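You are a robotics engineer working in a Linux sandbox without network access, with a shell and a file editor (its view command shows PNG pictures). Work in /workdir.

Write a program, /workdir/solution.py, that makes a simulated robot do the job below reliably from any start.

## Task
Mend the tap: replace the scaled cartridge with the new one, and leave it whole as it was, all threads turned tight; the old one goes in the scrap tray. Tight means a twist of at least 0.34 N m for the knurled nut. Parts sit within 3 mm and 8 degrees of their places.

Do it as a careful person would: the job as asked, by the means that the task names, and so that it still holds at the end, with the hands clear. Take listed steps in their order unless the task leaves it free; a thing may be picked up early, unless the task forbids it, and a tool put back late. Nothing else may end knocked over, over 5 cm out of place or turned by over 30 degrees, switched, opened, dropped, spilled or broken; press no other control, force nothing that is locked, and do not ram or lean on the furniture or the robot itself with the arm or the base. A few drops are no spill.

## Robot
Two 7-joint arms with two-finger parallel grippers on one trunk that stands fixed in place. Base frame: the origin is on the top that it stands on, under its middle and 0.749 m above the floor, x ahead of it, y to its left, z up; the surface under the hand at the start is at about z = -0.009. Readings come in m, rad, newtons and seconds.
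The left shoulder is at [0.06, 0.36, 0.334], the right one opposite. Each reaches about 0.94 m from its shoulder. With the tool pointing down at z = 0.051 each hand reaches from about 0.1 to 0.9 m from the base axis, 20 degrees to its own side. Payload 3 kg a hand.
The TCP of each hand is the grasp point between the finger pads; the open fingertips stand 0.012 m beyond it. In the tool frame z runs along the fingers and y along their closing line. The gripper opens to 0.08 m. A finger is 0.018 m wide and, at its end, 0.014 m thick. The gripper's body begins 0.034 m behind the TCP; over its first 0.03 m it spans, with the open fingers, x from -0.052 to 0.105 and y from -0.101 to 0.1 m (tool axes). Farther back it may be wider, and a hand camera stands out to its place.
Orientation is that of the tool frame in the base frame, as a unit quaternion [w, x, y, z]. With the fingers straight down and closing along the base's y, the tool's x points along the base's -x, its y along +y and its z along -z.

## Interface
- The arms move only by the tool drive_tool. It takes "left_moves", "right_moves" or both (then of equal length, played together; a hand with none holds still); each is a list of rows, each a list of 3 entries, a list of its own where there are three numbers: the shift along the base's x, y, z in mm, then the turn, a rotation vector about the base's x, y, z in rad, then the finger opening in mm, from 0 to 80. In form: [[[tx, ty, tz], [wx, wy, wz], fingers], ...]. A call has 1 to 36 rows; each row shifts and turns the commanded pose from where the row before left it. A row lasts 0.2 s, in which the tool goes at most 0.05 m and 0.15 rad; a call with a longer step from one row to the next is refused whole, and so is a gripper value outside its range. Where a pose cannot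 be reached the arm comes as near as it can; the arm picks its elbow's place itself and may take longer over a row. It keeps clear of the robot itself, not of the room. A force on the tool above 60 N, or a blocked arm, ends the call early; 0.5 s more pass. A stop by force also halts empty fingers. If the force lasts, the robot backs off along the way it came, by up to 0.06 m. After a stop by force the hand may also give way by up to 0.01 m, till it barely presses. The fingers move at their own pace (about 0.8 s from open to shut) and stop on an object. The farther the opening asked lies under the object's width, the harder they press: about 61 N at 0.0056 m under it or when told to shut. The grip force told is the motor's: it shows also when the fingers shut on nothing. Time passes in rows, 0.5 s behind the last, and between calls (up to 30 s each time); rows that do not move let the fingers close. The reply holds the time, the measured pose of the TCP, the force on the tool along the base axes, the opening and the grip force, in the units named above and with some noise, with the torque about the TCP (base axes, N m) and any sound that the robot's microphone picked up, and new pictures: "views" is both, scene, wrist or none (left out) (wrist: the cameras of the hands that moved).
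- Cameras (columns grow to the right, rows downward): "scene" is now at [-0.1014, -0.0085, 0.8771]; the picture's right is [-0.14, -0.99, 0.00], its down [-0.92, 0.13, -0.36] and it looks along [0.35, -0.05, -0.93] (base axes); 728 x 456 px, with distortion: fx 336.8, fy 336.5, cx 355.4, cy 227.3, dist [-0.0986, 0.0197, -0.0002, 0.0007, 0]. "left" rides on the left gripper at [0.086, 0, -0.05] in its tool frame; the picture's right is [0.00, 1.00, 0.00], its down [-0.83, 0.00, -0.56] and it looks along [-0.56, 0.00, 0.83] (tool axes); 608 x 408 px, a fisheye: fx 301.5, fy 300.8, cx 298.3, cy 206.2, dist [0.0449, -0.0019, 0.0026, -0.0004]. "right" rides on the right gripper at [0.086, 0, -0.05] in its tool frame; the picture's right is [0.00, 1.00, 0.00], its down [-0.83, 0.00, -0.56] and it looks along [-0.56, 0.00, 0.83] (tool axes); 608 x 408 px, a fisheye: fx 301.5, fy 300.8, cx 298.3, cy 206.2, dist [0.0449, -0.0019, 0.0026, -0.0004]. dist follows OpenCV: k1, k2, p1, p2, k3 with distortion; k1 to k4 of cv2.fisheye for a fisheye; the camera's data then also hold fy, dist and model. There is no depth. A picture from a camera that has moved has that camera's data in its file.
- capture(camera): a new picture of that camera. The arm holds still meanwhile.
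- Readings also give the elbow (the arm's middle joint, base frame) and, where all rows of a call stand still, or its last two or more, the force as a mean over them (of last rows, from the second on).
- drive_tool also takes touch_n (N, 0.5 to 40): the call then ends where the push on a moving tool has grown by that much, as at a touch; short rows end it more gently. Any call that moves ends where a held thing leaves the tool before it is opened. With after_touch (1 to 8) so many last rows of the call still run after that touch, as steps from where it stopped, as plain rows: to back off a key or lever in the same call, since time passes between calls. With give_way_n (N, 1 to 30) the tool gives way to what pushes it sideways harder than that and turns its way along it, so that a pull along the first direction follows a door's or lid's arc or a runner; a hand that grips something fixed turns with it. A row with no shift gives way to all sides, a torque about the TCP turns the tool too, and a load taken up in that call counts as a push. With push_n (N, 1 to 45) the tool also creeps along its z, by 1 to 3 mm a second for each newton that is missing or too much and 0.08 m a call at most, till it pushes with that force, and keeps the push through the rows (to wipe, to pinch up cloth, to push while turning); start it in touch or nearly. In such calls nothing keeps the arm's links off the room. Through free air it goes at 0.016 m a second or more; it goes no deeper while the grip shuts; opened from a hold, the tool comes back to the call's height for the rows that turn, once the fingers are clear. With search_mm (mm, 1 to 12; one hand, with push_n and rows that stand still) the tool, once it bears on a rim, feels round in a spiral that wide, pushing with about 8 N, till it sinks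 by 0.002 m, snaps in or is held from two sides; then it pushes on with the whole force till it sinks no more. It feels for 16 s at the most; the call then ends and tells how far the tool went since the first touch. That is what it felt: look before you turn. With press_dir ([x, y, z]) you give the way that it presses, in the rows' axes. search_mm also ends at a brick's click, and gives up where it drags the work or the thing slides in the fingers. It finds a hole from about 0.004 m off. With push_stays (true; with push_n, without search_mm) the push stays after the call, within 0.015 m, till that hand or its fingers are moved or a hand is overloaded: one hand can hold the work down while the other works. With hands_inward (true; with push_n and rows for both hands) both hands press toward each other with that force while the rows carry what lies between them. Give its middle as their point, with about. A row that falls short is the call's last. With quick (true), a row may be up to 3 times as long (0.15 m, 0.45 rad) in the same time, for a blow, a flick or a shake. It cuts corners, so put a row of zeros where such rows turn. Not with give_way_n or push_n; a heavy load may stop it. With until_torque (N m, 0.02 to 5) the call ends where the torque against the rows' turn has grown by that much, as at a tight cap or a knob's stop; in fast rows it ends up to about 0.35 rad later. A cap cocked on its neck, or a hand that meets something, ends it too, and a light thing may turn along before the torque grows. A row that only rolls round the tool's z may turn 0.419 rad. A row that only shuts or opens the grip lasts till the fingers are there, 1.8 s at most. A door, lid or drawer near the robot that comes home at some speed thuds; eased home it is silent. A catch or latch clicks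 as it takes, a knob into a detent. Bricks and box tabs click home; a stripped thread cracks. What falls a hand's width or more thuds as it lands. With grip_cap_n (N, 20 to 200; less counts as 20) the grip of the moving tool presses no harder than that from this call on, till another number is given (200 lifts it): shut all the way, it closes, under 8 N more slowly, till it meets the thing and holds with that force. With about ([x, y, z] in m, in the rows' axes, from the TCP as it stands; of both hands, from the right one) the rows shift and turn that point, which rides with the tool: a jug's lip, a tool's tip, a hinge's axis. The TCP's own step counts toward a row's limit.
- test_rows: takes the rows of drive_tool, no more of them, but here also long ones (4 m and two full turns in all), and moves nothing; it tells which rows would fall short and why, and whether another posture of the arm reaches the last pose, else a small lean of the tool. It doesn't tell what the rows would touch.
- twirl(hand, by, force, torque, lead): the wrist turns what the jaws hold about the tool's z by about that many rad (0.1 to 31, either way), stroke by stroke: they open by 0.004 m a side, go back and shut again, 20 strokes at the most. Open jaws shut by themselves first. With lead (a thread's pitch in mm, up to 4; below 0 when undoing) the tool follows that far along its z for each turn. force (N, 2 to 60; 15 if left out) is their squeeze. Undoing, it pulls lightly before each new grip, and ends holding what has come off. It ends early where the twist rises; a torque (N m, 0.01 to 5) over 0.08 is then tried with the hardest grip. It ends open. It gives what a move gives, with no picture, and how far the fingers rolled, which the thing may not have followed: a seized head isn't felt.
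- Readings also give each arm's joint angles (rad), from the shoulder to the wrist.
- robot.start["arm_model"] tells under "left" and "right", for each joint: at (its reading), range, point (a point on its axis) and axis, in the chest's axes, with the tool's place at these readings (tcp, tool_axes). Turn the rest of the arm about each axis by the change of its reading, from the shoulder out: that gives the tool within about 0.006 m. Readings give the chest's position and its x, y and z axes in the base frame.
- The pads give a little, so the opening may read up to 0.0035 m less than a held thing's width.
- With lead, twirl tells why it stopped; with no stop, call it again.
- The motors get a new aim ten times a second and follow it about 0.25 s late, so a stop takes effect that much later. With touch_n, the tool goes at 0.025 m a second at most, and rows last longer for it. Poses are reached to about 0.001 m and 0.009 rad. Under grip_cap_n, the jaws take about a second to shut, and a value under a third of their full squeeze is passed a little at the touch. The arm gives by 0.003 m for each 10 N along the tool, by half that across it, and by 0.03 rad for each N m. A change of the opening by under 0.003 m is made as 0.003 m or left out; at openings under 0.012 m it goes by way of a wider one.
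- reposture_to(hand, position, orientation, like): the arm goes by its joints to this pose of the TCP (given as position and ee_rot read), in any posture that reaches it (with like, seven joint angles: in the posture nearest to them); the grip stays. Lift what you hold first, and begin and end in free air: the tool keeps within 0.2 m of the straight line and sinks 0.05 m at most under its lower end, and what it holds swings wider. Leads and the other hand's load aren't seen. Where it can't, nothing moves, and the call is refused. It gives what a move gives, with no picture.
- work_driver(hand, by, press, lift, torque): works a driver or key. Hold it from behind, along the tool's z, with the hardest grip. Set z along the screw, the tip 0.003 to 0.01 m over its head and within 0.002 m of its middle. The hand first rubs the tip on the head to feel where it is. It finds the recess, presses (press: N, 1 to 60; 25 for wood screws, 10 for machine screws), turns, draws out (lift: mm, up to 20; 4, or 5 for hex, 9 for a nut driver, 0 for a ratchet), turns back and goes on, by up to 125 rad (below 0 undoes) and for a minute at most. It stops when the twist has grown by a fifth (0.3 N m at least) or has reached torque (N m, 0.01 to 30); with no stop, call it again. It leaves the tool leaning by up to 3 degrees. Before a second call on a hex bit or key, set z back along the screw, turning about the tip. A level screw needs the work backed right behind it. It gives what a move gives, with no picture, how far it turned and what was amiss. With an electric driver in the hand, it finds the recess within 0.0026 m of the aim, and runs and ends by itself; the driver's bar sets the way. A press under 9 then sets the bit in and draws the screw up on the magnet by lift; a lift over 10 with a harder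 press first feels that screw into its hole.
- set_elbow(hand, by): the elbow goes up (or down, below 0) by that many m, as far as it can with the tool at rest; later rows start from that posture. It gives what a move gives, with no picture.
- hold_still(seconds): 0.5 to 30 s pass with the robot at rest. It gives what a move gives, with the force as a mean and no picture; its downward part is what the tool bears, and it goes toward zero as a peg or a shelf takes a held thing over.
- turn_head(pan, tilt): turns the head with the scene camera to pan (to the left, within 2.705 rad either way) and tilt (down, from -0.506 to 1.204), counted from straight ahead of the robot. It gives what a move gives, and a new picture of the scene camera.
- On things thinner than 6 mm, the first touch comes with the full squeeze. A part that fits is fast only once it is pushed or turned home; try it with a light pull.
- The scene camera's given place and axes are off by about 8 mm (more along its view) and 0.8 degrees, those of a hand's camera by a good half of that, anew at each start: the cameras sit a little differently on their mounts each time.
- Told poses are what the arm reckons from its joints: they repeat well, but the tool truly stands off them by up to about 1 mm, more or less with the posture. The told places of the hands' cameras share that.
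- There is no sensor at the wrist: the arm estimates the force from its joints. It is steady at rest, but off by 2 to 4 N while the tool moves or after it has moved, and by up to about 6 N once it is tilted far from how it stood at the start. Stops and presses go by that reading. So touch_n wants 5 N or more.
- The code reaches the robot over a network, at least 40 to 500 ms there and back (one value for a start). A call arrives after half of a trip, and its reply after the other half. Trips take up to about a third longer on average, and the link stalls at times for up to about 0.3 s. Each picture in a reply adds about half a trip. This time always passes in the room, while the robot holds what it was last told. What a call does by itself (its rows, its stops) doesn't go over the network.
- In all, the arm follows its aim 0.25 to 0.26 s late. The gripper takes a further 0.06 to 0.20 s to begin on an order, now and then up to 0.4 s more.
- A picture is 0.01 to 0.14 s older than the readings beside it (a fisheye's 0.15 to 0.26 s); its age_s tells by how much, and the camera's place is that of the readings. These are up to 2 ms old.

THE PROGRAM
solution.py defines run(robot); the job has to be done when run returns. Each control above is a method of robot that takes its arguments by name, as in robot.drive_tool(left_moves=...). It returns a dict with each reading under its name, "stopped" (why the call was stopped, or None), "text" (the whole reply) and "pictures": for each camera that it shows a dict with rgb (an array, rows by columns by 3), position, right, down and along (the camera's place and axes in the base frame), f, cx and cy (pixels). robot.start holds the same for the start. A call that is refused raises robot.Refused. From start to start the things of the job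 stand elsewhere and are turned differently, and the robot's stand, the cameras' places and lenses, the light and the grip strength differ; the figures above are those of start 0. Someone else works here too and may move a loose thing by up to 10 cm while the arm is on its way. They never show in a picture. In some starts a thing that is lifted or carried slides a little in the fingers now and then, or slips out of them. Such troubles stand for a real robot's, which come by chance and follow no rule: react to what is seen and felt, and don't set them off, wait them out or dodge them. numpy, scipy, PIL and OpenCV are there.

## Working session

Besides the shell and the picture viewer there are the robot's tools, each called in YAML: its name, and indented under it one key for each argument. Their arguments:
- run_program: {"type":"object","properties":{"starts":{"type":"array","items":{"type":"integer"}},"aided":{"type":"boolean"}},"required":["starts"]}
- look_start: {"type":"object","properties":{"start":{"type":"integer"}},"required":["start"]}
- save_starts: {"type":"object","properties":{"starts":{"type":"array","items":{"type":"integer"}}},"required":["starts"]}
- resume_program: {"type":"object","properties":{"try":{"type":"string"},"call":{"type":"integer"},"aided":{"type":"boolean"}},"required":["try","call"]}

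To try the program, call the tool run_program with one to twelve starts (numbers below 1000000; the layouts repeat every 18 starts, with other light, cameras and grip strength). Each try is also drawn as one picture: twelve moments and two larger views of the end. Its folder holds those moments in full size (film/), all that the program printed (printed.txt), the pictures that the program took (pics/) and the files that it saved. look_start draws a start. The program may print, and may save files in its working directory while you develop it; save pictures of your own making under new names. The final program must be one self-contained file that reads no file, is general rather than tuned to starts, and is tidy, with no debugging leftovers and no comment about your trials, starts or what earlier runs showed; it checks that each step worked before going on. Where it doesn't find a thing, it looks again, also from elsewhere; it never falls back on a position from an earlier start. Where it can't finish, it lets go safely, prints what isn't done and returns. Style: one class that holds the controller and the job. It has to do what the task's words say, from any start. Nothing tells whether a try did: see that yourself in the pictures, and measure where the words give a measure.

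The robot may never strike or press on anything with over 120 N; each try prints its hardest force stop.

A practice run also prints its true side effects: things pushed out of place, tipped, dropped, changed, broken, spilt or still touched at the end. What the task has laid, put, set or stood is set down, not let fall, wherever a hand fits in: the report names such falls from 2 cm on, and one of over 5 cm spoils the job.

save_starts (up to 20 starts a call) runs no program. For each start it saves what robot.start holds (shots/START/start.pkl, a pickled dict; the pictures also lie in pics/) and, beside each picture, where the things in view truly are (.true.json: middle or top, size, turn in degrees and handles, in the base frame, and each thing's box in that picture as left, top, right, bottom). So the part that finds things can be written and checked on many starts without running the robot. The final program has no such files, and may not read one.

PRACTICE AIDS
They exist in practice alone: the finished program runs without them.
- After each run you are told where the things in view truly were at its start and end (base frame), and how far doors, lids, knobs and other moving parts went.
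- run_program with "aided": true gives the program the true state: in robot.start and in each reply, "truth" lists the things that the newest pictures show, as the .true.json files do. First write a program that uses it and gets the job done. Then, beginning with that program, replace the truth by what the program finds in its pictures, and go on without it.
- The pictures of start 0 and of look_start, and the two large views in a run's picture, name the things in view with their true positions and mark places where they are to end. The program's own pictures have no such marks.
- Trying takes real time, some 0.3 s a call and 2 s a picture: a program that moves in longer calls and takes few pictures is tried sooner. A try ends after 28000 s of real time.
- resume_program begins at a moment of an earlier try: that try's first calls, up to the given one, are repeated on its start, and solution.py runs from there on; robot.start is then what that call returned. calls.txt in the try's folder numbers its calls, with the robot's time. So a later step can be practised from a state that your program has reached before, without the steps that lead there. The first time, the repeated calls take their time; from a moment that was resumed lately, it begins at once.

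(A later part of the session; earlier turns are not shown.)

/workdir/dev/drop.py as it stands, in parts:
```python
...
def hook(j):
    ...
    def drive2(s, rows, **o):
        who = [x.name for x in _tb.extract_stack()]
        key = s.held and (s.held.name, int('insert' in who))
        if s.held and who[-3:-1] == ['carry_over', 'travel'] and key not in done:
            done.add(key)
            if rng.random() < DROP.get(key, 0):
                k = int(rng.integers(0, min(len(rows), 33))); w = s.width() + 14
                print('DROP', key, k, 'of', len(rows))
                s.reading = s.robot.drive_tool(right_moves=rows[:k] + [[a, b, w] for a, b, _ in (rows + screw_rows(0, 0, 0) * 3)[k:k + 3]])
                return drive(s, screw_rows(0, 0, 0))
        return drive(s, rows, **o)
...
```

```bash
cd /workdir && sed -i 's/(rows + screw_rows(0, 0, 0) \* 3)\[k:k + 3\]/(rows[k:k + 2] + screw_rows(0, 0, 0))/' dev/drop.py && ./mk dev/drop.py
```

```text
1560 build/plain.py
```

run_program:
  starts: [0,1,2,3,4,5,6,7,8,9,10,11]
  aided: true

```text
start 0: the program ran to its end; ended at 875 s after 396 calls; force stops 1, the hardest at 70 N; side effects: none; picture: runs/038_start0/film.png
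truly, at the start (base frame, m): new cartridge middle [0.149, 0.172, 0.029], turned -23.0 degrees; tap lever middle [0.199, 0.005, 0.146], turned -85.0 degrees; dome cover middle [0.195, 0.039, 0.106], turned -85.0 degrees; scrap top [0.284, -0.26, -0.005], turned -102.0 degrees; mixer tap leaflet middle [0.381, 0.116, 0.132], turned -81.0 degrees
truly, at the end (base frame, m): new cartridge middle [0.469, -0.429, 0.007], turned 126.0 degrees; scald stop ring middle [0.541, -0.4, -0.005], turned -170.0 degrees; dome cover middle [0.429, -0.256, 0.013], turned -140.0 degrees; scaled cartridge middle [0.295, -0.266, 0.033], turned 180.0 degrees; scrap top [0.284, -0.26, -0.005], turned -102.0 degrees; mixer tap leaflet middle [0.381, 0.116, 0.132], turned -81.0 degrees
Trouble* 70 set_down>carry_over>travel heard: thud
Trouble: the lever slipped out of the fingers
Trouble* 247 pick>unscrew>regrip_nut stopped in row 1 : the force on the tool passed its limit at 70 N (the re
Trouble: the old cartridge slipped out of the fingers
Trouble: things stand otherwise than thought where the old cartridge was to go
Trouble* 439 insert>carry_over>travel heard: thud
Trouble: the new cartridge slipped out of the fingers
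Trouble* 486 set_down>carry_over>travel heard: thud
Trouble: the fingers missed the new cartridge
Not done: put the new cartridge in
cpu 268 s, pictures 76

start 1: the program ran to its end; ended at 662 s after 266 calls; force stops 0; side effects: none; picture: runs/038_start1/film.png
truly, at the start (base frame, m): new cartridge middle [0.193, 0.189, 0.029], turned 167.0 degrees; tap lever middle [0.263, 0.049, 0.147], turned -99.0 degrees; dome cover middle [0.269, 0.082, 0.106], turned -99.0 degrees; scrap top [0.203, -0.19, -0.005], turned -98.0 degrees; mixer tap leaflet middle [0.597, 0.141, 0.121], turned -86.0 degrees
truly, at the end (base frame, m): new cartridge middle [0.193, 0.189, 0.029], turned 167.0 degrees; tap lever middle [0.366, -0.094, 0.008], turned 84.0 degrees; dome cover middle [0.269, 0.082, 0.106], turned -99.0 degrees; scaled cartridge middle [0.269, 0.082, 0.111], turned -99.0 degrees; scrap top [0.215, -0.184, -0.005], turned -98.0 degrees; scrap tray middle [0.215, -0.184, 0.004], turned -98.0 degrees; mixer tap leaflet middle [0.597, 0.141, 0.121], turned -86.0 degrees
Trouble* 76 set_down>carry_over>travel heard: thud
Trouble: the lever slipped out of the fingers
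Trouble: the lever is not where it was let go
Trouble: the lever is not where it seemed to be
Trouble: the hand could not get at the lever
Not done: gave up lever
cpu 162 s, pictures 77

start 2: the program ran to its end; ended at 973 s after 412 calls; force stops 0; side effects: none; picture: runs/038_start2/film.png
truly, at the start (base frame, m): new cartridge middle [0.249, 0.232, 0.036], turned 142.0 degrees; tap lever middle [0.236, 0.026, 0.165], turned -82.0 degrees; dome cover middle [0.231, 0.063, 0.12], turned -82.0 degrees; scrap top [0.221, -0.162, -0.002], turned -111.0 degrees; mixer tap leaflet middle [0.507, 0.044, 0.135], turned -73.0 degrees; scrap tray middle [0.221, -0.162, 0.008], turned -111.0 degrees
truly, at the end (base frame, m): new cartridge middle [0.231, 0.063, 0.126], turned 99.0 degrees; tap lever middle [0.236, 0.026, 0.165], turned -81.0 degrees; dome cover middle [0.231, 0.063, 0.12], turned -44.0 degrees; scaled cartridge middle [0.238, -0.144, 0.04], turned -60.0 degrees; scrap top [0.221, -0.162, -0.002], turned -111.0 degrees; mixer tap leaflet middle [0.507, 0.044, 0.135], turned -73.0 degrees; scrap tray middle [0.221, -0.162, 0.008], turned -111.0 degrees
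Trouble* 117 set_down>carry_over>travel heard: thud, thud
Trouble: the dome cover slipped out of the fingers
Trouble* 225 set_down>carry_over>travel heard: thud
Trouble: the stop ring slipped out of the fingers
Trouble: the old cartridge slipped out of the fingers
The nut bears 1.16 N m
Trouble* 786 insert>carry_over>travel heard: thud
Trouble* 906 insert>carry_over>travel heard: thud
Trouble: the lever slipped out of the fingers
cpu 93 s, pictures 74

start 3: the program ran to its end; ended at 1562 s after 655 calls; force stops 0; side effects: none; picture: runs/038_start3/film.png
truly, at the start (base frame, m): new cartridge middle [0.172, 0.089, 0.038], turned -75.0 degrees; tap lever middle [0.26, 0.081, 0.158], turned -105.0 degrees; dome cover middle [0.269, 0.115, 0.116], turned -105.0 degrees; scrap top [0.159, -0.18, 0.002], turned -127.0 degrees; mixer tap leaflet middle [0.492, 0.125, 0.14], turned -107.0 degrees
truly, at the end (base frame, m): new cartridge middle [0.268, 0.114, 0.122], turned 74.0 degrees; scald stop ring middle [0.268, 0.114, 0.128], turned -117.0 degrees; tap lever middle [0.347, 0.155, 0.017], turned -98.0 degrees; dome cover middle [0.269, 0.115, 0.116], turned -137.0 degrees; scaled cartridge middle [0.151, -0.175, 0.042], turned -100.0 degrees; scrap top [0.159, -0.18, 0.002], turned -127.0 degrees; mixer tap leaflet middle [0.493, 0.124, 0.14], turned -107.0 degrees
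Trouble: the knurled nut slipped out of the fingers
Trouble* 302 set_down>carry_over>travel heard: thud
Trouble* 412 insert>carry_over>travel heard: thud
Trouble: the new cartridge slipped out of the fingers
Trouble: the new cartridge needs another grip
Trouble: the fingers missed the knurled nut
Trouble: row 2 steps farther than a row can; nothing moved
The nut bears 1.04 N m
Trouble* 887 insert>carry_over>travel heard: thud
Trouble: the dome cover slipped out of the fingers
Trouble: the fingers missed the dome cover
Trouble: the dome cover needs another grip
Trouble* 1150 insert>carry_over>travel heard: thud
Trouble: the lever slipped out of the fingers
Trouble: the hand could not get at the lever
Not done: put the lever on
cpu 310 s, pictures 118

start 4: the program ran to its end; ended at 1320 s after 660 calls; force stops 0; side effects: none; picture: runs/038_start4/film.png
truly, at the start (base frame, m): new cartridge middle [0.085, 0.171, 0.032], turned 148.0 degrees; tap lever middle [0.255, 0.117, 0.151], turned -82.0 degrees; dome cover middle [0.25, 0.151, 0.11], turned -82.0 degrees; scrap top [0.17, -0.088, -0.004], turned -115.0 degrees; mixer tap leaflet middle [0.545, 0.267, 0.126], turned -64.0 degrees
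truly, at the end (base frame, m): new cartridge middle [0.25, 0.151, 0.115], turned 99.0 degrees; scald stop ring middle [0.25, 0.15, 0.121], turned -81.0 degrees; tap lever middle [0.445, 0.021, 0.01], turned -57.0 degrees; knurled nut middle [0.25, 0.151, 0.103], turned 61.0 degrees; dome cover middle [0.809, -0.206, 0.019], turned -9.0 degrees; scaled cartridge middle [0.171, -0.085, 0.035], turned -80.0 degrees; scrap top [0.17, -0.088, -0.004], turned -115.0 degrees; scrap tray middle [0.17, -0.088, 0.006], turned -115.0 degrees; mixer tap leaflet middle [0.545, 0.267, 0.126], turned -64.0 degrees
Trouble: the lever slipped out of the fingers
Trouble* 141 set_down>carry_over>travel heard: thud
Trouble: the dome cover slipped out of the fingers
Trouble* 323 set_down>carry_over>travel heard: thud
Trouble: the knurled nut slipped out of the fingers
Trouble* 482 insert>carry_over>travel heard: thud
Trouble: the knurled nut does not stand on the table
Trouble: the knurled nut needs another grip
The nut bears 1.20 N m
Trouble* 930 insert>carry_over>travel heard: thud
Trouble: the dome cover is not to be seen
Not done: gave up dome cover
cpu 196 s, pictures 156

start 5: the program ran to its end; ended at 626 s after 251 calls; force stops 0; side effects: none; picture: runs/038_start5/film.png
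truly, at the start (base frame, m): new cartridge middle [0.242, 0.225, 0.038], turned -68.0 degrees; tap lever middle [0.255, 0.058, 0.16], turned -88.0 degrees; dome cover middle [0.253, 0.093, 0.118], turned -88.0 degrees; scrap top [0.265, -0.113, 0.001], turned -92.0 degrees; mixer tap leaflet middle [0.547, -0.026, 0.126], turned -74.0 degrees; scrap tray middle [0.265, -0.113, 0.011], turned -92.0 degrees
truly, at the end (base frame, m): new cartridge middle [0.242, 0.225, 0.038], turned -68.0 degrees; scald stop ring middle [0.253, 0.093, 0.13], turned -88.0 degrees; tap lever middle [0.305, -0.164, 0.015], turned 169.0 degrees; dome cover middle [0.253, 0.093, 0.118], turned -88.0 degrees; scaled cartridge middle [0.253, 0.093, 0.124], turned -88.0 degrees; scrap top [0.273, -0.065, 0.001], turned -99.0 degrees; scrap tray middle [0.273, -0.065, 0.011], turned -99.0 degrees; mixer tap leaflet middle [0.547, -0.025, 0.126], turned -74.0 degrees
Trouble* 69 set_down>carry_over>travel heard: thud, thud
Trouble: the lever slipped out of the fingers
Trouble: the hand could not get at the lever
Trouble: the lever is not where it was let go
Trouble: the fingers missed the lever
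Trouble: the hand met something on its way down to the lever
Trouble: the hand was stopped on its way up
Not done: take the lever off
cpu 196 s, pictures 50

start 6: the program ran to its end; ended at 1226 s after 538 calls; force stops 0; side effects: none; picture: runs/038_start6/film.png
truly, at the start (base frame, m): new cartridge middle [0.105, 0.221, 0.037], turned -12.0 degrees; tap lever middle [0.247, 0.014, 0.153], turned -85.0 degrees; dome cover middle [0.244, 0.048, 0.113], turned -85.0 degrees; scrap top [0.359, -0.157, 0.003], turned -101.0 degrees; mixer tap leaflet middle [0.531, -0.01, 0.138], turned -84.0 degrees; scrap tray middle [0.359, -0.157, 0.013], turned -101.0 degrees
truly, at the end (base frame, m): tap lever middle [0.247, 0.015, 0.154], turned -85.0 degrees; dome cover middle [0.244, 0.048, 0.113], turned 95.0 degrees; scaled cartridge middle [0.354, -0.155, 0.041], turned -120.0 degrees; scrap top [0.359, -0.157, 0.003], turned -101.0 degrees; mixer tap leaflet middle [0.532, -0.01, 0.138], turned -84.0 degrees; scrap tray middle [0.359, -0.157, 0.013], turned -101.0 degrees
Trouble* 79 set_down>carry_over>travel heard: thud
Trouble: the lever slipped out of the fingers
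Trouble: the new cartridge needs another grip
Trouble: the new cartridge slipped out of the fingers
Trouble: the knurled nut slipped out of the fingers
The nut bears 0.88 N m
Trouble: the fingers missed the stop ring
Trouble: the dome cover slipped out of the fingers
Trouble: the hand could not get at the dome cover
Trouble: the dome cover needs another grip
cpu 148 s, pictures 87

start 7: the program ran to its end; ended at 1691 s after 662 calls; force stops 2, the hardest at 61 N; side effects: none; picture: runs/038_start7/film.png
truly, at the start (base frame, m): new cartridge middle [0.324, 0.289, 0.03], turned -94.0 degrees; tap lever middle [0.254, 0.043, 0.153], turned -92.0 degrees; dome cover middle [0.255, 0.078, 0.111], turned -92.0 degrees; scrap top [0.167, -0.11, -0.006], turned -122.0 degrees; mixer tap leaflet middle [0.529, 0.001, 0.124], turned -82.0 degrees
truly, at the end (base frame, m): new cartridge middle [0.256, 0.078, 0.116], turned 85.0 degrees; tap lever middle [0.253, 0.043, 0.153], turned -95.0 degrees; dome cover middle [0.255, 0.078, 0.111], turned 111.0 degrees; scaled cartridge middle [0.182, -0.092, 0.034], turned 130.0 degrees; scrap top [0.167, -0.11, -0.006], turned -122.0 degrees; mixer tap leaflet middle [0.529, 0.001, 0.124], turned -82.0 degrees; scrap tray middle [0.167, -0.11, 0.003], turned -122.0 degrees
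Trouble* 112 set_down>carry_over>travel heard: thud
Trouble: the dome cover slipped out of the fingers
Trouble* 170 _down>leave>let_go>set_fingers stopped in row 1 : the force on the tool passed its limit at 60 N 
Trouble: the dome cover does not stand on the table
Trouble* 417 set_down>carry_over>travel heard: thud
Trouble: the old cartridge slipped out of the fingers
Trouble: the old cartridge does not stand on the table
Trouble* 631 set_down>leave>rock_loose stopped in row 5 : the force on the tool passed its limit at 61 N (the 
Trouble: the old cartridge clings to the fingers
Trouble: the old cartridge needs another grip
Trouble* 866 insert>carry_over>travel heard: thud
Trouble: the new cartridge slipped out of the fingers
Trouble: the new cartridge does not stand on the table
Trouble: the new cartridge needs another grip
The nut bears 1.05 N m
Trouble* 1464 insert>carry_over>travel heard: thud
Trouble: the lever slipped out of the fingers
Trouble: the hand could not get at the lever
Trouble: the lever is not where it was let go
cpu 364 s, pictures 129

start 8: the program ran to its end; ended at 725 s after 320 calls; force stops 0; side effects: none; picture: runs/038_start8/film.png
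truly, at the start (base frame, m): new cartridge middle [0.112, 0.085, 0.037], turned 61.0 degrees; tap lever middle [0.236, -0.027, 0.161], turned -105.0 degrees; dome cover middle [0.245, 0.008, 0.118], turned -105.0 degrees; scrap top [0.087, -0.159, 0.0], turned -76.0 degrees; mixer tap leaflet middle [0.495, -0.163, 0.122], turned -109.0 degrees
truly, at the end (base frame, m): new cartridge middle [0.112, 0.085, 0.037], turned 61.0 degrees; scald stop ring middle [0.38, -0.032, 0.001], turned 160.0 degrees; tap lever middle [0.274, 0.126, 0.015], turned -80.0 degrees; knurled nut middle [0.365, 0.224, 0.011], turned 113.0 degrees; dome cover middle [0.38, 0.112, 0.02], turned -120.0 degrees; scaled cartridge middle [0.348, -0.129, 0.037], turned -10.0 degrees; scrap top [0.087, -0.159, 0.0], turned -76.0 degrees; mixer tap leaflet middle [0.495, -0.163, 0.122], turned -109.0 degrees; scrap tray middle [0.087, -0.159, 0.01], turned -76.0 degrees
Trouble* 291 set_down>carry_over>travel heard: thud
Trouble: the knurled nut slipped out of the fingers
Trouble: the knurled nut does not stand on the table
Trouble: the old cartridge needs another grip
Trouble: the old cartridge has turned too far in the fingers
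Trouble: the hand can't bring the old cartridge to the tray in this grip
Not done: put the old cartridge in the scrap tray
cpu 111 s, pictures 69

start 9: the program ran to its end; ended at 1594 s after 694 calls; force stops 1, the hardest at 60 N; side effects: none; picture: runs/038_start9/film.png
truly, at the start (base frame, m): new cartridge middle [0.27, 0.258, 0.035], turned 139.0 degrees; tap lever middle [0.253, 0.091, 0.155], turned -87.0 degrees; dome cover middle [0.252, 0.126, 0.114], turned -87.0 degrees; scrap top [0.233, -0.179, -0.001], turned -102.0 degrees; mixer tap leaflet middle [0.475, 0.131, 0.133], turned -94.0 degrees
truly, at the end (base frame, m): new cartridge middle [0.251, 0.126, 0.119], turned -87.0 degrees; tap lever middle [0.377, -0.239, 0.013], turned -121.0 degrees; knurled nut middle [0.337, 0.091, 0.009], turned 168.0 degrees; dome cover middle [0.423, -0.338, 0.019], turned 153.0 degrees; scaled cartridge middle [0.249, -0.155, 0.039], turned 30.0 degrees; scrap top [0.233, -0.179, -0.001], turned -102.0 degrees; mixer tap leaflet middle [0.48, 0.143, 0.133], turned -93.0 degrees
Trouble* 113 set_down>carry_over>travel heard: thud
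Trouble: the dome cover slipped out of the fingers
Trouble: the hand could not get at the dome cover
Trouble: the dome cover is not where it was let go
Trouble* 340 set_down>travel the right forearm leant on something, up to 7 N
Trouble* 344 set_down>lower>move the right forearm leant on something, up to 4 N
Trouble* 348 set_down>lower>move the right forearm leant on something, up to 5 N
Trouble* 520 set_down>leave>rock_loose stopped in row 6 : the force on the tool passed its limit at 60 N (the 
Trouble* 553 set_down>carry_over>travel heard: thud
Trouble: the old cartridge slipped out of the fingers
Trouble: the hand could not get at the old cartridge
Trouble: the old cartridge does not stand on the table
Trouble: the old cartridge needs another grip
Trouble: the old cartridge has turned too far in the fingers
Trouble: the new cartridge slipped out of the fingers
Trouble: something is in the way under the new cartridge
Trouble: the new cartridge does not stand on the table
Trouble: the new cartridge needs another grip
Trouble: the knurled nut slipped out of the fingers
Trouble: the hand could not get at the knurled nut
Not done: screw the knurled nut tight
cpu 523 s, pictures 126

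start 10: the program ran to its end; ended at 893 s after 395 calls; force stops 0; side effects: none; picture: runs/038_start10/film.png
truly, at the start (base frame, m): new cartridge middle [0.28, 0.182, 0.036], turned 8.0 degrees; tap lever middle [0.269, 0.036, 0.158], turned -80.0 degrees; dome cover middle [0.263, 0.071, 0.116], turned -80.0 degrees; scrap top [0.25, -0.212, 0.0], turned -51.0 degrees; mixer tap leaflet middle [0.616, -0.024, 0.132], turned -64.0 degrees
truly, at the end (base frame, m): new cartridge middle [0.263, 0.07, 0.122], turned -79.0 degrees; tap lever middle [0.269, 0.036, 0.158], turned -79.0 degrees; dome cover middle [0.263, 0.071, 0.116], turned -80.0 degrees; scaled cartridge middle [0.244, -0.203, 0.04], turned -90.0 degrees; scrap top [0.251, -0.212, 0.0], turned -51.0 degrees; scrap tray middle [0.251, -0.212, 0.009], turned -51.0 degrees; mixer tap leaflet middle [0.616, -0.024, 0.132], turned -64.0 degrees
Trouble: the old cartridge slipped out of the fingers
Trouble: the hand could not get at the old cartridge
Trouble: the old cartridge needs another grip
The nut bears 1.11 N m
Trouble: the dome cover slipped out of the fingers
Trouble: the lever slipped out of the fingers
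cpu 178 s, pictures 74

start 11: the program ran to its end; ended at 1419 s after 619 calls; force stops 0; side effects: none; picture: runs/038_start11/film.png
truly, at the start (base frame, m): new cartridge middle [0.318, 0.234, 0.036], turned 9.0 degrees; tap lever middle [0.232, 0.086, 0.155], turned -86.0 degrees; dome cover middle [0.23, 0.12, 0.114], turned -86.0 degrees; scrap top [0.209, -0.193, 0.001], turned -105.0 degrees; mixer tap leaflet middle [0.492, 0.173, 0.131], turned -86.0 degrees
truly, at the end (base frame, m): new cartridge middle [0.23, 0.121, 0.119], turned 95.0 degrees; scald stop ring middle [0.23, 0.12, 0.125], turned -76.0 degrees; tap lever middle [0.358, 0.044, 0.014], turned 65.0 degrees; dome cover middle [0.23, 0.12, 0.114], turned -92.0 degrees; scaled cartridge middle [0.199, -0.192, 0.04], turned 10.0 degrees; scrap top [0.209, -0.193, 0.001], turned -105.0 degrees; mixer tap leaflet middle [0.494, 0.173, 0.131], turned -86.0 degrees
Trouble: something is in the way under the lever
Trouble* 301 set_down>carry_over>travel heard: thud
Trouble: the old cartridge slipped out of the fingers
Trouble: the new cartridge slipped out of the fingers
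The nut bears 1.11 N m
Trouble* 688 insert>carry_over>travel heard: thud
Trouble: the dome cover slipped out of the fingers
Trouble* 781 insert>carry_over>travel heard: thud
Trouble: the lever slipped out of the fingers
Trouble: the lever is not where it was let go
Trouble: the hand could not get at the lever
Not done: put the lever on
cpu 306 s, pictures 122
```

```bash
cd /workdir && ls && wc -l src/*.py && cat src/e_job.py
```

```text
build
dev
mk
pics
runs
shots
solution.py
src
src_v1
start0
  226 src/a_geom.py
  125 src/b_things.py
  341 src/c_see.py
   70 src/d_paths.py
  798 src/e_job.py
 1560 total
# ---------------------------------------------------------------- the job

class TapMender:
    """Works with the right hand. A step that goes wrong raises RuntimeError and is tried again."""

    def __init__(self, robot):
        self.robot = robot
        self.reading = robot.start
        self.sounds = ""
        self.opening = 80.0
        self.mount = CAMERA_MOUNT
        self.sightings = []
        self.site = self.tray = self.leaflet = self.wall = self.top = self.room = None
        self.scale = 1.12
        self.parts = parts_at(self.scale)
        self.lever, self.dome, self.ring, self.nut, self.old, self.new = self.parts
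        for part in self.parts:
            part.pose, part.where = None, "lost" if part is self.new else "tap"
        self.held = self.grip = None
        self.attempt = 0

    def work(self):
        steps = [("find and measure the tap", self.survey),
                 ("take the lever off", lambda: self.bring(self.lever, "table")),
                 ("take the dome cover off", lambda: self.bring(self.dome, "table")),
                 ("measure the open tap", self.measure_open_tap),
                 ("take the stop ring off", lambda: self.bring(self.ring, "table")),
                 ("take the knurled nut off", lambda: self.bring(self.nut, "table")),
                 ("put the old cartridge in the scrap tray", lambda: self.bring(self.old, "tray")),
                 ("put the new cartridge in", lambda: self.bring(self.new, "tap")),
                 ("screw the knurled nut tight", lambda: self.bring(self.nut, "tap")),
                 ("put the stop ring on", lambda: self.bring(self.ring, "tap")),
                 ("press the dome cover on", lambda: self.bring(self.dome, "tap")),
                 ("put the lever on", lambda: self.bring(self.lever, "tap"))]
        while steps and self.manage(*steps[0]):
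            steps.pop(0)
        if not self.manage("take the hand clear", self.withdraw):
            steps.append(("take the hand clear", None))
        for name, _ in steps:
            print("Not done:", name)

    def manage(self, name, step):
        """Tries a step till it has worked, and tells whether it did."""
        for self.attempt in range(12):
            try:
                step()
            except (RuntimeError, self.robot.Refused) as trouble:
                print("Trouble:", trouble)
            else:
                print("Done:", name)
                return True
        return False

    # ------------------------------------------------------------ moving

    def measured(self, hand="right"):
        w, x, y, z = self.reading[hand + "_ee_rot"]
        return pose(1000 * np.array(self.reading[hand + "_position"]), Rotation.from_quat([x, y, z, w]).as_rotvec())

    def width(self):
        return 1000 * self.reading["right_gripper_width"]

    def drive(self, rows, **options):
        """Plays the rows and tells whether they ran to their end."""
        complete = True
        while rows and complete:
            self.reading = self.robot.drive_tool(right_moves=rows[:36], **options)
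            self.opening, rows = rows[:36][-1][2], rows[36:]
            self.sounds += str(self.reading.get("heard", ""))
            complete = not self.reading["stopped"] and "out of reach" not in self.reading["text"]
        if self.held:
            part = self.held
            part.pose = self.measured() @ self.grip.in_hand
            if self.width() < 0.85 * self.grip.width - 3 or "left the tool" in str(self.reading["stopped"]):
                self.let_go(part)
                raise RuntimeError(f"the {part.name} slipped out of the fingers")
        return complete

    def move(self, target, step=35.0, **options):
        return self.drive(rows_of(line(self.measured(), target, step), self.opening), **options)

    def rise(self, height, step=12.0):
        if height > 0 and not self.move(raised(self.measured(), height), step):
            raise RuntimeError("the hand was stopped on its way up")

    def set_fingers(self, opening, **options):
        self.drive(screw_rows(0, 0, opening), **options)

    def lower(self, target, beyond=0.0, step=3.0):
        """Goes down till it touches, at most so far beyond the target; gives the height left over the target."""
        gap = np.inf
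        for _ in range(4):
            self.move(raised(target, -beyond), step, touch_n=6)
            before, gap = gap, self.measured()[2, 3] - target[2, 3]
            if gap < 1.5 or gap > before - 0.5:
                break
        return gap

    def obstacles(self, without=()):
        """All that stands round the hand, as one shape in the base frame."""
        things = [(scaled(BOARD + BODY, self.scale), self.site), (TRAY, self.tray), (LEAFLET, self.leaflet),
                  (WALL, self.wall)]
        things += [(part.shape, part.pose) for part in self.parts
                   if part.where not in ("hand", "lost") and not any(part is other for other in without)]
        return ROBOT + [solid for shape, place in things if place is not None for solid in placed(shape, place)]

    def is_clear(self, path, opening, margin, without=(), load=True):
        """Whether hand, wrist and load keep that far from everything, and the hand's body from the table."""
        shape = self.obstacles(without)
        tips = skin(fingers(opening) + (placed(self.held.shape, self.grip.in_hand) if self.held and load else []))
        for tool in path:
            if (apply(tool, HAND_SKIN)[:, 2].min() < self.site[2, 3] + 5
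                    or distance(shape, apply(tool, np.r_[HAND_SKIN, tips])).min() < margin
                    or distance(shape[len(ROBOT):], forearm_of(tool)).min() < 70):
                return False
        return True

    def can_follow(self, path):
        coarse = [path[index] for index in np.unique(np.linspace(0, len(path) - 1, 36).round().astype(int))]
        return "every row is in reach" in self.robot.test_rows(right_moves=rows_of(coarse, self.opening))["text"]

    def hub(self, height, roll=0.0):
        """The pose of the tool that high over the table on the tap's axis."""
        return tool_pose(self.site[:3, 3] + height * UP, easy_heading(self.site[:3, 3]) + roll)

    def arches(self, start, target):
        """Ways from over the start to over the target: ever higher ones, straight or by way of the tap."""
        hub = self.hub(280)
        if apart(start, target) < 30:
            yield [start, target]
        for height, via in ((135, []), (200, []), (260, []), (135, [hub]), (260, [hub]), (340, []), (420, [hub]),
                            (0, [hub])):
            yield [raised(tool, max(self.site[2, 3] + height - tool[2, 3], 0)) for tool in (start, *via, target)]

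    def travel(self, target, opening=None, onward=()):
        """Goes to the target by a clear way, if there is one from which the arm also reaches the onward poses."""
        if not all(within_reach(tool) for tool in (target, *onward)):
            return False
        start, span = self.measured(), max(self.width(), opening or 0)
        for way in self.arches(start, target):
            if self.is_clear(line(target, way[-1], 18), span, 2) and all(
                    self.is_clear(line(a, b, 18)[1:], span, 13 if apart(a, b) > 30 else 3) for a, b in zip(way, way[1:])):
                path = [start] + path_through([start, *way]) + path_through([way[-1], target], 18)
                if self.can_follow(path + path_through([target, *onward]) + [(target, *onward)[-1]]):
                    if not self.drive(rows_of(path, self.opening if opening is None else opening)):
                        raise RuntimeError("the arm was stopped on its way")
                    return True
        return False

    def align_arm(self, hand, swing):
        """Turns the shoulder to that angle and sets the elbow in line with it; the tool keeps its place."""
        _, _, _, elbow, _, wrist, roll = self.reading[hand + "_joint angles"]
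        self.reading = self.robot.reposture_to(
            hand=hand, position=self.reading[hand + "_position"], orientation=self.reading[hand + "_ee_rot"],
            like=[float(swing), 0, 0, elbow, 0, wrist, roll])

    def straighten_arm(self):
        """Aligns the arm high over the tap if its elbow has drifted aside."""
        if not self.held and abs(self.reading["right_joint angles"][2]) > 0.6 and self.travel(self.hub(380)):
            self.align_arm("right", bearing_of(self.site[:3, 3]))

    def awkwardness(self, tool):
        """How far the wrist is rolled from the wished roll, which is another at each attempt."""
        return abs(roll_of(tool) - (-0.3, 0.6, -1.1)[self.attempt % 3])

    def park_left_arm(self):
        if self.measured("left")[1, 3] < 750:
            stations = [self.measured("left"), tool_pose((350, 700, 450), 0.8), tool_pose((20, 820, 450), 1.6),
                        tool_pose((-280, 770, 450), 2.2)]
            rows = rows_of(path_through(stations), 80)
            for index in range(0, len(rows), 36):
                self.reading = self.robot.drive_tool(left_moves=rows[index:index + 36])
            self.align_arm("left", -2.3)
        if self.measured("left")[1, 3] < 600:
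            raise RuntimeError("the left arm did not get out of the way")

    def withdraw(self):
        """Sets down what the hand still holds, at worst right where it is, and takes the hand up."""
        if self.held and self.attempt < 6:
            self.bring(self.held, "table")
        elif self.held:
            self.lower(raised(self.measured(), self.site[2, 3] - self.measured()[2, 3]))
            self.let_go(self.held)
        if self.sightings and not self.travel(self.hub(340)):
            self.rise(60)

    # ------------------------------------------------------------ measuring the tap

    def look(self):
        self.drive(screw_rows(0, 0, self.opening), views="wrist")
        view = view_of(self.reading["pictures"]["right"])
        view.tool = view.camera @ inverse(CAMERA_MOUNT)
        view.tool[:3, 3] = self.measured()[:3, 3]
        view.camera, view.opening = view.tool @ self.mount, self.width()
        view.usable[silhouette(view, placed(fingers(view.opening), view.tool), 2)] = 0
        return view

    def look_from_head(self):
        """A view by the head's camera, which turns for each further attempt."""
        if self.attempt:
            self.robot.turn_head(pan=(-0.4, 0, 0.4)[self.attempt % 3], tilt=1.1)
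        return view_of(self.robot.capture(camera="scene")["pictures"]["scene"])

    def survey(self):
        """Finds the things roughly from the head, then measures the tap with the hand's camera."""
        self.park_left_arm()
        self.mount = find_mount(self.look(), self.width())
        if self.site is not None:
            self.travel(tool_pose((540, -300, 420), 0))
        scene = self.look_from_head()
        board, self.leaflet = find_board(table_map(scene, 15)), find_leaflet(table_map(scene, -5))
        if board is None or self.leaflet is None:
            raise RuntimeError("the tap and its leaflet are not to be seen")
        places = [board @ pose((0, 0, -5), (0, 0, yaw)) @ pose((-10, 0, 0)) for yaw in np.radians(range(0, 360, 4))]
        _, rough = match([scene], scaled(WHOLE_TAP, 1.04), places, [(40, 0, 0), (0, 40, 0)])
        self.place_tap(rough, 1.12)
        self.measure_whole_tap()
        seen, _ = fit_pose([scene], scaled(WHOLE_TAP, self.scale), raised(rough, self.site[2, 3] - rough[2, 3]),
                           (8, 8, 0.1, 0.001, 0.001, 0.05))
        scene.camera = shifted(scene.camera, self.site[:3, 3] - seen[:3, 3])
        self.map_table(scene)

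    def place_tap(self, site, scale):
        self.site, self.scale = site, scale
        for part, sized in zip(self.parts, parts_at(scale)):
            vars(part).update(vars(sized))
            if part.where in ("tap", "lost"):
                part.pose = raised(site, part.seat)

    def views_of_tap(self, height, rolls):
        for roll in rolls:
            if self.travel(self.hub(175 * self.scale + height, roll), 80):
                yield self.look()

    def refine_tap(self, reaches):
        mount, site, scale, support = calibrate(self.sightings, self.mount, self.site, self.scale, reaches)
        if support < 0.35:
            raise RuntimeError("the tap's edges don't show where they should")
        self.mount = mount
        self.place_tap(site, scale)

    def measure_whole_tap(self):
        for view in self.views_of_tap(70, np.roll((-1.7, -0.8, 0.6), self.attempt)):
            places = [turned(self.site, (yaw + flip) * UP) for yaw in np.radians(range(-8, 9, 2)) for flip in (0, np.pi)]
            finds = ((*match([view], scaled(WHOLE_TAP, scale), places, [(32, 0, 0), (0, 32, 0)]), scale)
                     for scale in np.arange(0.93, 1.18, 0.03))
            score, site, scale = best_of(finds)
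            if score > 0.3:
                break
        else:
            raise RuntimeError("the hand's camera does not find the tap")
        self.place_tap(site, scale)
        self.sightings = []
        for view in itertools.chain([view], self.views_of_tap(45, (-0.9, 0.3, 1.4))):
            self.sightings.append((view, WHOLE_TAP))
            self.refine_tap((9, 5, 3, 2))

    def measure_open_tap(self):
        """Measures again, now that the matt parts show the tap's axis."""
        self.sightings += [(view, OPEN_TAP) for view in self.views_of_tap(18, (-1.6, 1.5))]
        self.refine_tap((4, 2.5, 2))

    def map_table(self, scene):
        """Notes where leaflet, wall, tray and new cartridge stand, and how much room there is at each spot."""
        table = table_map(scene, self.site[2, 3])
        leaflet = find_leaflet(table)
        self.leaflet = raised(self.leaflet if leaflet is None else leaflet, self.site[2, 3])
        self.room = MAP_STEP * cv2.distanceTransform(cv2.medianBlur(table.bare.astype(np.uint8), 3), cv2.DIST_L2, 5)
        self.top, self.wall = find_table(self.room)
        if not self.spot_tray(scene):
            self.search_tray()
        if not self.spot([self.new], scene):
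            self.search(self.new)

    # ------------------------------------------------------------ finding the loose things

    def lookouts(self, near):
        """Views of the table, two of each spot from different sides: first round a pose and then all over."""
        spots = sorted(grid((180, 400, 620), (-400, -100, 200)).reshape(-1, 2), key=lambda spot: aside(spot, near))
        for spot in (near[:2, 3], *spots):
            point = np.array([*spot, 20.0])
            for roll in (-0.9, 0.9) if roll_of(self.measured()) > 0 else (0.9, -0.9):
                tools = (tool_pose(point, easy_heading(point) + roll, pitch) @ pose(-apply(CAMERA_MOUNT, span * UP))
< truncated lines 302-536 >
...art)
                self.rise(40)
                return
        part.where = "lost"

    def pick(self, part):
        grip = self.grip
        self.opening = grip.opening
        self.move(raised(grip.tool, 54))
        if self.lower(grip.tool) > (3 if grip.square else 6):
            self.rise(raised(grip.tool, 62)[2, 3] - self.measured()[2, 3])
            raise RuntimeError(f"the hand met something on its way down to the {part.name}")
        self.set_fingers(0, grip_cap_n=min(part.squeeze + 15 * self.attempt * (part.where == "tap"), 200))
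        if not -5 < self.width() - grip.width < (3 if grip.square else 8):
            self.set_fingers(grip.opening)
            self.rise(62)
            part.where = "lost" if self.attempt % 2 else part.where
            raise RuntimeError(f"the fingers missed the {part.name}")
        if part is self.nut and part.where == "tap" and grip.tool[2, 3] < self.lowest_grip() + 6:
            part.pose = self.unscrew()
        self.take(part)

    def take(self, part):
        self.held, self.grip.in_hand, part.where = part, inverse(self.measured()) @ part.pose, "hand"
        self.rise(16, 4)

    def lift_clear(self):
        """Lifts the held part off its ground, or over the top of the tap if it is on or in that."""
        points = apply(self.held.pose, self.held.skin)
        middle = points.mean(0)
        level = self.over_tap() if aside(middle, self.site) < 50 else self.ground_at(middle)[1] + 30
        self.rise(level - points[:, 2].min())

    def settle(self, part):
        """Takes it that a part has come to rest under the place where it last was: on the tap, or on the ground."""
        point, rest = middle_of(part), min(part.rests, key=lambda rest: abs(lean_of(rest) - lean_of(part.pose)))
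        if aside(point, self.site) < 70 and point[2] > self.site[2, 3] + 90:
            part.where, height, rest = "tap", self.site[2, 3] + part.seat, pose()
        else:
            part.where, height = self.ground_at(point)
        part.pose = pose((*point[:2], height), (facing_of(part) if lean_of(rest) else heading_of(part.pose)) * UP) @ rest

    def let_go(self, part):
        self.held = None
        self.settle(part)
        self.set_fingers(gap_for(self.grip.width))

    def rock_loose(self, angle):
        """Presses a part that clings to the pads down where it stands, and rocks the slightly open hand on it."""
        gap, axis = self.grip.width + 8, self.measured()[:3, 1]
        self.set_fingers(gap)
        self.drive([[[0, 0, 0], (way * angle / 2 * axis).tolist(), gap] for way in (0, 0, 1, 1, -1, -1, -1, -1, 1, 1)],
                   push_n=20, press_dir=[0, 0, -1])

    def leave(self, part):
        """Lets go, sees that the part is free of both pads, and takes the hand up."""
        for angle in (0.1, 0.15, 0.2, 0.2):
            self.let_go(part)
            seen = self.sight(part, [self.look()])
            if self.width() - self.grip.width - 2 * abs(apply(inverse(self.measured()), middle_of(part))[1]) > 7:
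                break
            self.rock_loose(angle)
        else:
            self.set_fingers(0)
            self.take(part)
            raise RuntimeError(f"the {part.name} clings to the fingers")
        self.rise(62)
        if not self.sight(part, [self.look()]) and not seen:
            raise RuntimeError(f"the {part.name} is not where it was let go")

    def free_spots(self):
        """Points of the table where a part can wait; those near the tap with room for the arm come first."""
        points, room = MAP[::4, ::4].reshape(-1, 3) + self.site[2, 3] * UP, self.room[::4, ::4].ravel()
        room = np.minimum(room + 10, distance(self.obstacles(), points + 5 * UP))
        reach, left = reach_to(points), reach_to(points * [1, -1, 1])
        usable = (room > 50) & (reach > 365) & (reach < 690) & (left > 280) & (points[:, 0] > 170) & (points[:, 0] < 580)
        points, room, spots = points[usable], room[usable], []
        forearms = np.reshape([forearm_of(tool_pose(point + 20 * UP, 0)) for point in points], (-1, 6, 3))
        leeway = distance(placed(LEAFLET, self.leaflet), forearms).min(1)
        cost = (np.linalg.norm(points - self.site[:3, 3], axis=1) + 0.6 * np.maximum(reach_to(points), 550)
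                - 4 * np.minimum(room, 85) - 3 * np.minimum(leeway, 190))
        for point in points[np.argsort(cost)]:
            if all(np.linalg.norm(point - other) > 40 for other in spots):
                spots.append(point)
                yield point

    def places(self, part, goal, grip):
        """Poses at the goal in which the hand could leave the part from this grip, the best first."""
        to_tool = inverse(grip.in_hand)

        def handiest(places):
            return sorted(places, key=lambda place: self.awkwardness(place @ to_tool))

        if goal == "tap":
            seats = (self.site @ pose(part.seat * UP, yaw * UP) for yaw in part.seatings)
            options = handiest(seat for seat in seats
                               if grip.square and to_tool[2, 2] < -0.97 and abs(roll_of(seat @ to_tool) + 0.3) < 2.2)
        else:
            spots = list(itertools.islice(self.free_spots(), 25)) if goal == "table" else apply(self.tray, TRAY_SPOTS)
            rest = stance(part, grip.in_hand, 0 if grip.square or goal == "table" else np.pi / 2)
            options = (place for spot in spots
                       for place in handiest(pose(spot, yaw * UP) @ rest for yaw in np.radians(range(0, 360, 20))))
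        for place in options:
            tool = place @ to_tool
            margin, without = (4, self.parts) if goal == "tap" else (10, [part])
            if within_reach(tool) and within_reach(raised(tool, 62)) and self.is_clear(
                    line(tool, raised(tool, 62), 20), gap_for(grip.width), margin, without, goal != "tap"):
                yield place

    def suits(self, part, goal, grip):
        return next(self.places(part, goal, grip), None) is not None

    def carry_over(self, goal, height):
        """Takes the held part that high over a place at the goal; gives the pose it is to stand in, and a view."""
        for place in itertools.islice(self.places(self.held, goal, self.grip), 60):
            tool = place @ inverse(self.grip.in_hand)
            if self.travel(raised(tool, height), onward=[tool]):
                view = self.look()
                self.check_grip(view)
                return place, view
        raise RuntimeError(f"the hand can't bring the {self.held.name} to the {goal} in this grip")

    def set_down(self, part, goal):
        place, view = self.carry_over(goal, 60)
        tray = self.tray
        if goal == "tray" and not self.spot_tray(view):
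            self.search_tray()
        if apart(tray, self.tray) > 12 or self.spot_newcomer(view, place, part):
            raise RuntimeError(f"things stand otherwise than thought where the {part.name} was to go")
        tool = place @ inverse(self.grip.in_hand)
        if not self.travel(raised(tool, 50), onward=[tool]):
            raise RuntimeError(f"the {part.name} has turned too far in the fingers")
        self.lower(raised(tool, 14))
        if self.lower(tool, beyond=12, step=1.5) > min(9 + 4 * self.attempt, 19):
            self.room = np.minimum(self.room, np.linalg.norm(MAP - place[:3, 3], axis=-1))
            self.rise(40)
            raise RuntimeError(f"something is in the way under the {part.name}")
        self.leave(part)
        if goal == "tray" and self.spot_tray(self.look()):
            part.where = self.ground_at(middle_of(part))[0]
        if part.where != goal or goal == "table" and not is_upright(part):
            raise RuntimeError(f"the {part.name} does not stand on the {goal}")

    def insert(self, part):
        """Takes the held part over the tap, feels it down into its seat and makes it fast."""
        lift = self.over_tap() - self.site[2, 3] - part.seat
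        seat, _ = self.carry_over("tap", lift)
        landing = THREAD_LENGTH * self.scale if part is self.nut else 0
        tool = raised(turned(seat, next(part.twists) * UP), landing) @ inverse(self.grip.in_hand)
        if not self.suits(part, "tap", self.grip):
            raise RuntimeError(f"the {part.name} has turned too far in the fingers")
        self.sounds = ""
        self.move(raised(tool, lift - landing - 6))
        gap = self.lower(tool, beyond=min(3, tool[2, 3] - self.lowest_grip()), step=2)
        for _ in range(0 if "snap" in self.sounds else 3):
            self.drive(screw_rows(0, 0, 0) * 3, push_n=part.push, search_mm=4, press_dir=[0, 0, -1])
            before, gap = gap, self.measured()[2, 3] - tool[2, 3]
            if gap < 2 or gap > before - 1:
                break
        if gap > 4:
            raise RuntimeError(f"the {part.name} stopped {gap:.0f} mm over its seat")
        twist = self.screw_on() if part is self.nut else None
        self.leave(part)
        if part.pose[2, 3] > seat[2, 3] + (4 if part is self.dome else 2.5):
            raise RuntimeError(f"the {part.name} is not down in its seat")
        if part.period and abs(wrapped(yaw_of(part.pose) - yaw_of(seat), part.period)) > np.radians(7):
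            raise RuntimeError(f"the {part.name} sits turned")
        if part is self.nut:
            self.make_tight(twist)
        if part is self.dome and "snap" not in self.sounds:
            self.press_dome()

    def press_dome(self):
        """Presses on the dome cover with the fingertips till it snaps home."""
        top = self.site[:3, 3] + (self.dome.seat + DOME[-1].z1 * self.scale + FINGERTIP) * UP
        self.set_fingers(24 * self.scale)
        self.lower(tool_pose(top, heading_of(self.measured())), beyond=2, step=2)
        for push in (25, 35, 45, 45):
            if "snap" not in self.sounds:
                self.drive(screw_rows(0, 0, self.opening) * 8, push_n=push, press_dir=[0, 0, -1])
        self.rise(50)
        if "snap" not in self.sounds:
            raise RuntimeError("the dome cover did not snap home")

    # ------------------------------------------------------------ the nut

    def stroke(self):
        """The headings between which the hand can turn the nut freely, and how far that takes it along."""
        point = np.array([*self.site[:2, 3], self.lowest_grip()])
        headings = easy_heading(point) + np.linspace(-1.75, 1.75, 15)
        runs = itertools.groupby(headings, lambda heading: self.is_clear([tool_pose(point, heading)], 70, 8, self.parts, False))
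        widest = max((list(run) for free, run in runs if free), key=len, default=[])
        if len(widest) < 3:
            raise RuntimeError("there is no room to turn the nut")
        return widest[0], widest[-1], THREAD_PITCH * (widest[-1] - widest[0]) / (2 * np.pi)

    def shut_on_nut(self):
        self.set_fingers(0, grip_cap_n=self.nut.squeeze)
        if abs(self.width() - self.nut.width) > 3:
            self.set_fingers(gap_for(self.nut.width))
            raise RuntimeError("the fingers missed the nut")

    def regrip_nut(self, heading, height):
        """Lets the nut go, turns the hand to the heading and grips again."""
        gap, tool = self.nut.width + 11, self.measured()
        grip = tool_pose((*self.site[:2, 3], self.lowest_grip() + height), heading)
        self.drive(screw_rows(0, 0, gap) + screw_rows(roll_of(grip) - roll_of(tool), grip[2, 3] - tool[2, 3] + 1, gap))
        self.move(grip)
        self.shut_on_nut()

    def strain_nut(self, way):
        """Turns the nut in small steps (way 1 undoes, -1 tightens); gives the twist that it bore."""
        def torque(angle, opening):
            self.drive(screw_rows(way * angle, 0, opening))
            return -way * self.reading["right_wrist_torque"][2]

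        gap = self.nut.width + 11
        self.drive(screw_rows(0, 0, gap) + screw_rows(-0.4 * way, 0, gap, 0.14))
        idle = np.mean([torque(0.04, gap) for _ in range(4)])
        self.shut_on_nut()
        twists = [0, 0, 0]
        while len(twists) < 14 and max(twists) < 3 * TIGHT:
            twists.append(torque(0.05, 0) - idle)
        self.set_fingers(gap)
        return max(twists) if max(twists) >= 3 * TIGHT else np.mean(sorted(twists)[-3:])

    def strain_nut_from_aside(self, way):
        """The same with a leaning hand, whose pads reach further down the nut; gives 0 if there is no room."""
        gap, point = self.nut.width + 11, self.site[:3, 3] + (STEM_TOP * self.scale - 47.5) * UP
        rolls = sorted(np.arange(-2.4, 2.5, 0.3), key=lambda roll: abs(roll - 0.6))
        for pitch, roll in itertools.product((1.0, -1.0), rolls):
            grip = tool_pose(point, easy_heading(point) + roll, pitch)
            sweep = [turned(grip, angle * UP) for angle in np.linspace(-0.4, 0.4, 7)]
            if (self.is_clear(sweep + line(grip, raised(grip, 80), 15), gap, 3, [self.nut, self.old, self.new])
                    and self.travel(raised(grip, 80), gap, [grip, *sweep])):
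                twist = self.strain_nut(way) if self.lower(grip) < 4 else 0
                self.rise(80)
                return twist
        return 0

    def unscrew(self):
        """Turns the nut back, stroke by stroke, till it follows a light pull; gives its pose."""
        first, last, lead = self.stroke()
        for _ in range(int(1.6 * THREAD_LENGTH / lead)):
            self.regrip_nut(first, 0)
            self.drive(screw_rows(last - first, lead, 0, 0.3))
            before = self.measured()[2, 3]
            self.drive(screw_rows(0, 3.5, 0))
            risen = self.measured()[2, 3] - before
            if risen > 2.5:
                return raised(self.site, self.nut.seat + THREAD_LENGTH * self.scale + risen)
            self.drive(screw_rows(0, -3.5, 0))
        self.set_fingers(gap_for(self.nut.width))
        self.rise(62)
        self.strain_nut_from_aside(1)
        raise RuntimeError("the nut has not come off")

    def screw_on(self):
        """Turns the nut down, stroke by stroke, till it stops; gives the twist that it bore."""
        self.held, self.nut.where = None, "tap"
        last, first, lead = self.stroke()
        for count in range(int(1.5 * THREAD_LENGTH / lead) + 1):
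            self.regrip_nut(first, max(THREAD_LENGTH - count * lead, lead))
            free = self.drive(screw_rows(0, -1, 0) + screw_rows(last - first, -lead, 0, 0.12), until_torque=0.55)
            if free:
                self.drive(screw_rows(0, 1, 0))
            elif (twist := self.strain_nut(-1)) > TIGHT:
                return twist
        return self.strain_nut(-1)

    def make_tight(self, twist):
        """Tightens the nut further unless it has borne well over the twist asked for."""
        if twist < 2.2 * TIGHT:
            twist = max(twist, self.strain_nut_from_aside(-1))
        if twist < 1.25 * TIGHT:
            raise RuntimeError(f"the nut bears only {twist:.2f} N m")
        print(f"The nut bears {twist:.2f} N m")


def run(robot):
    TapMender(robot).work()
```

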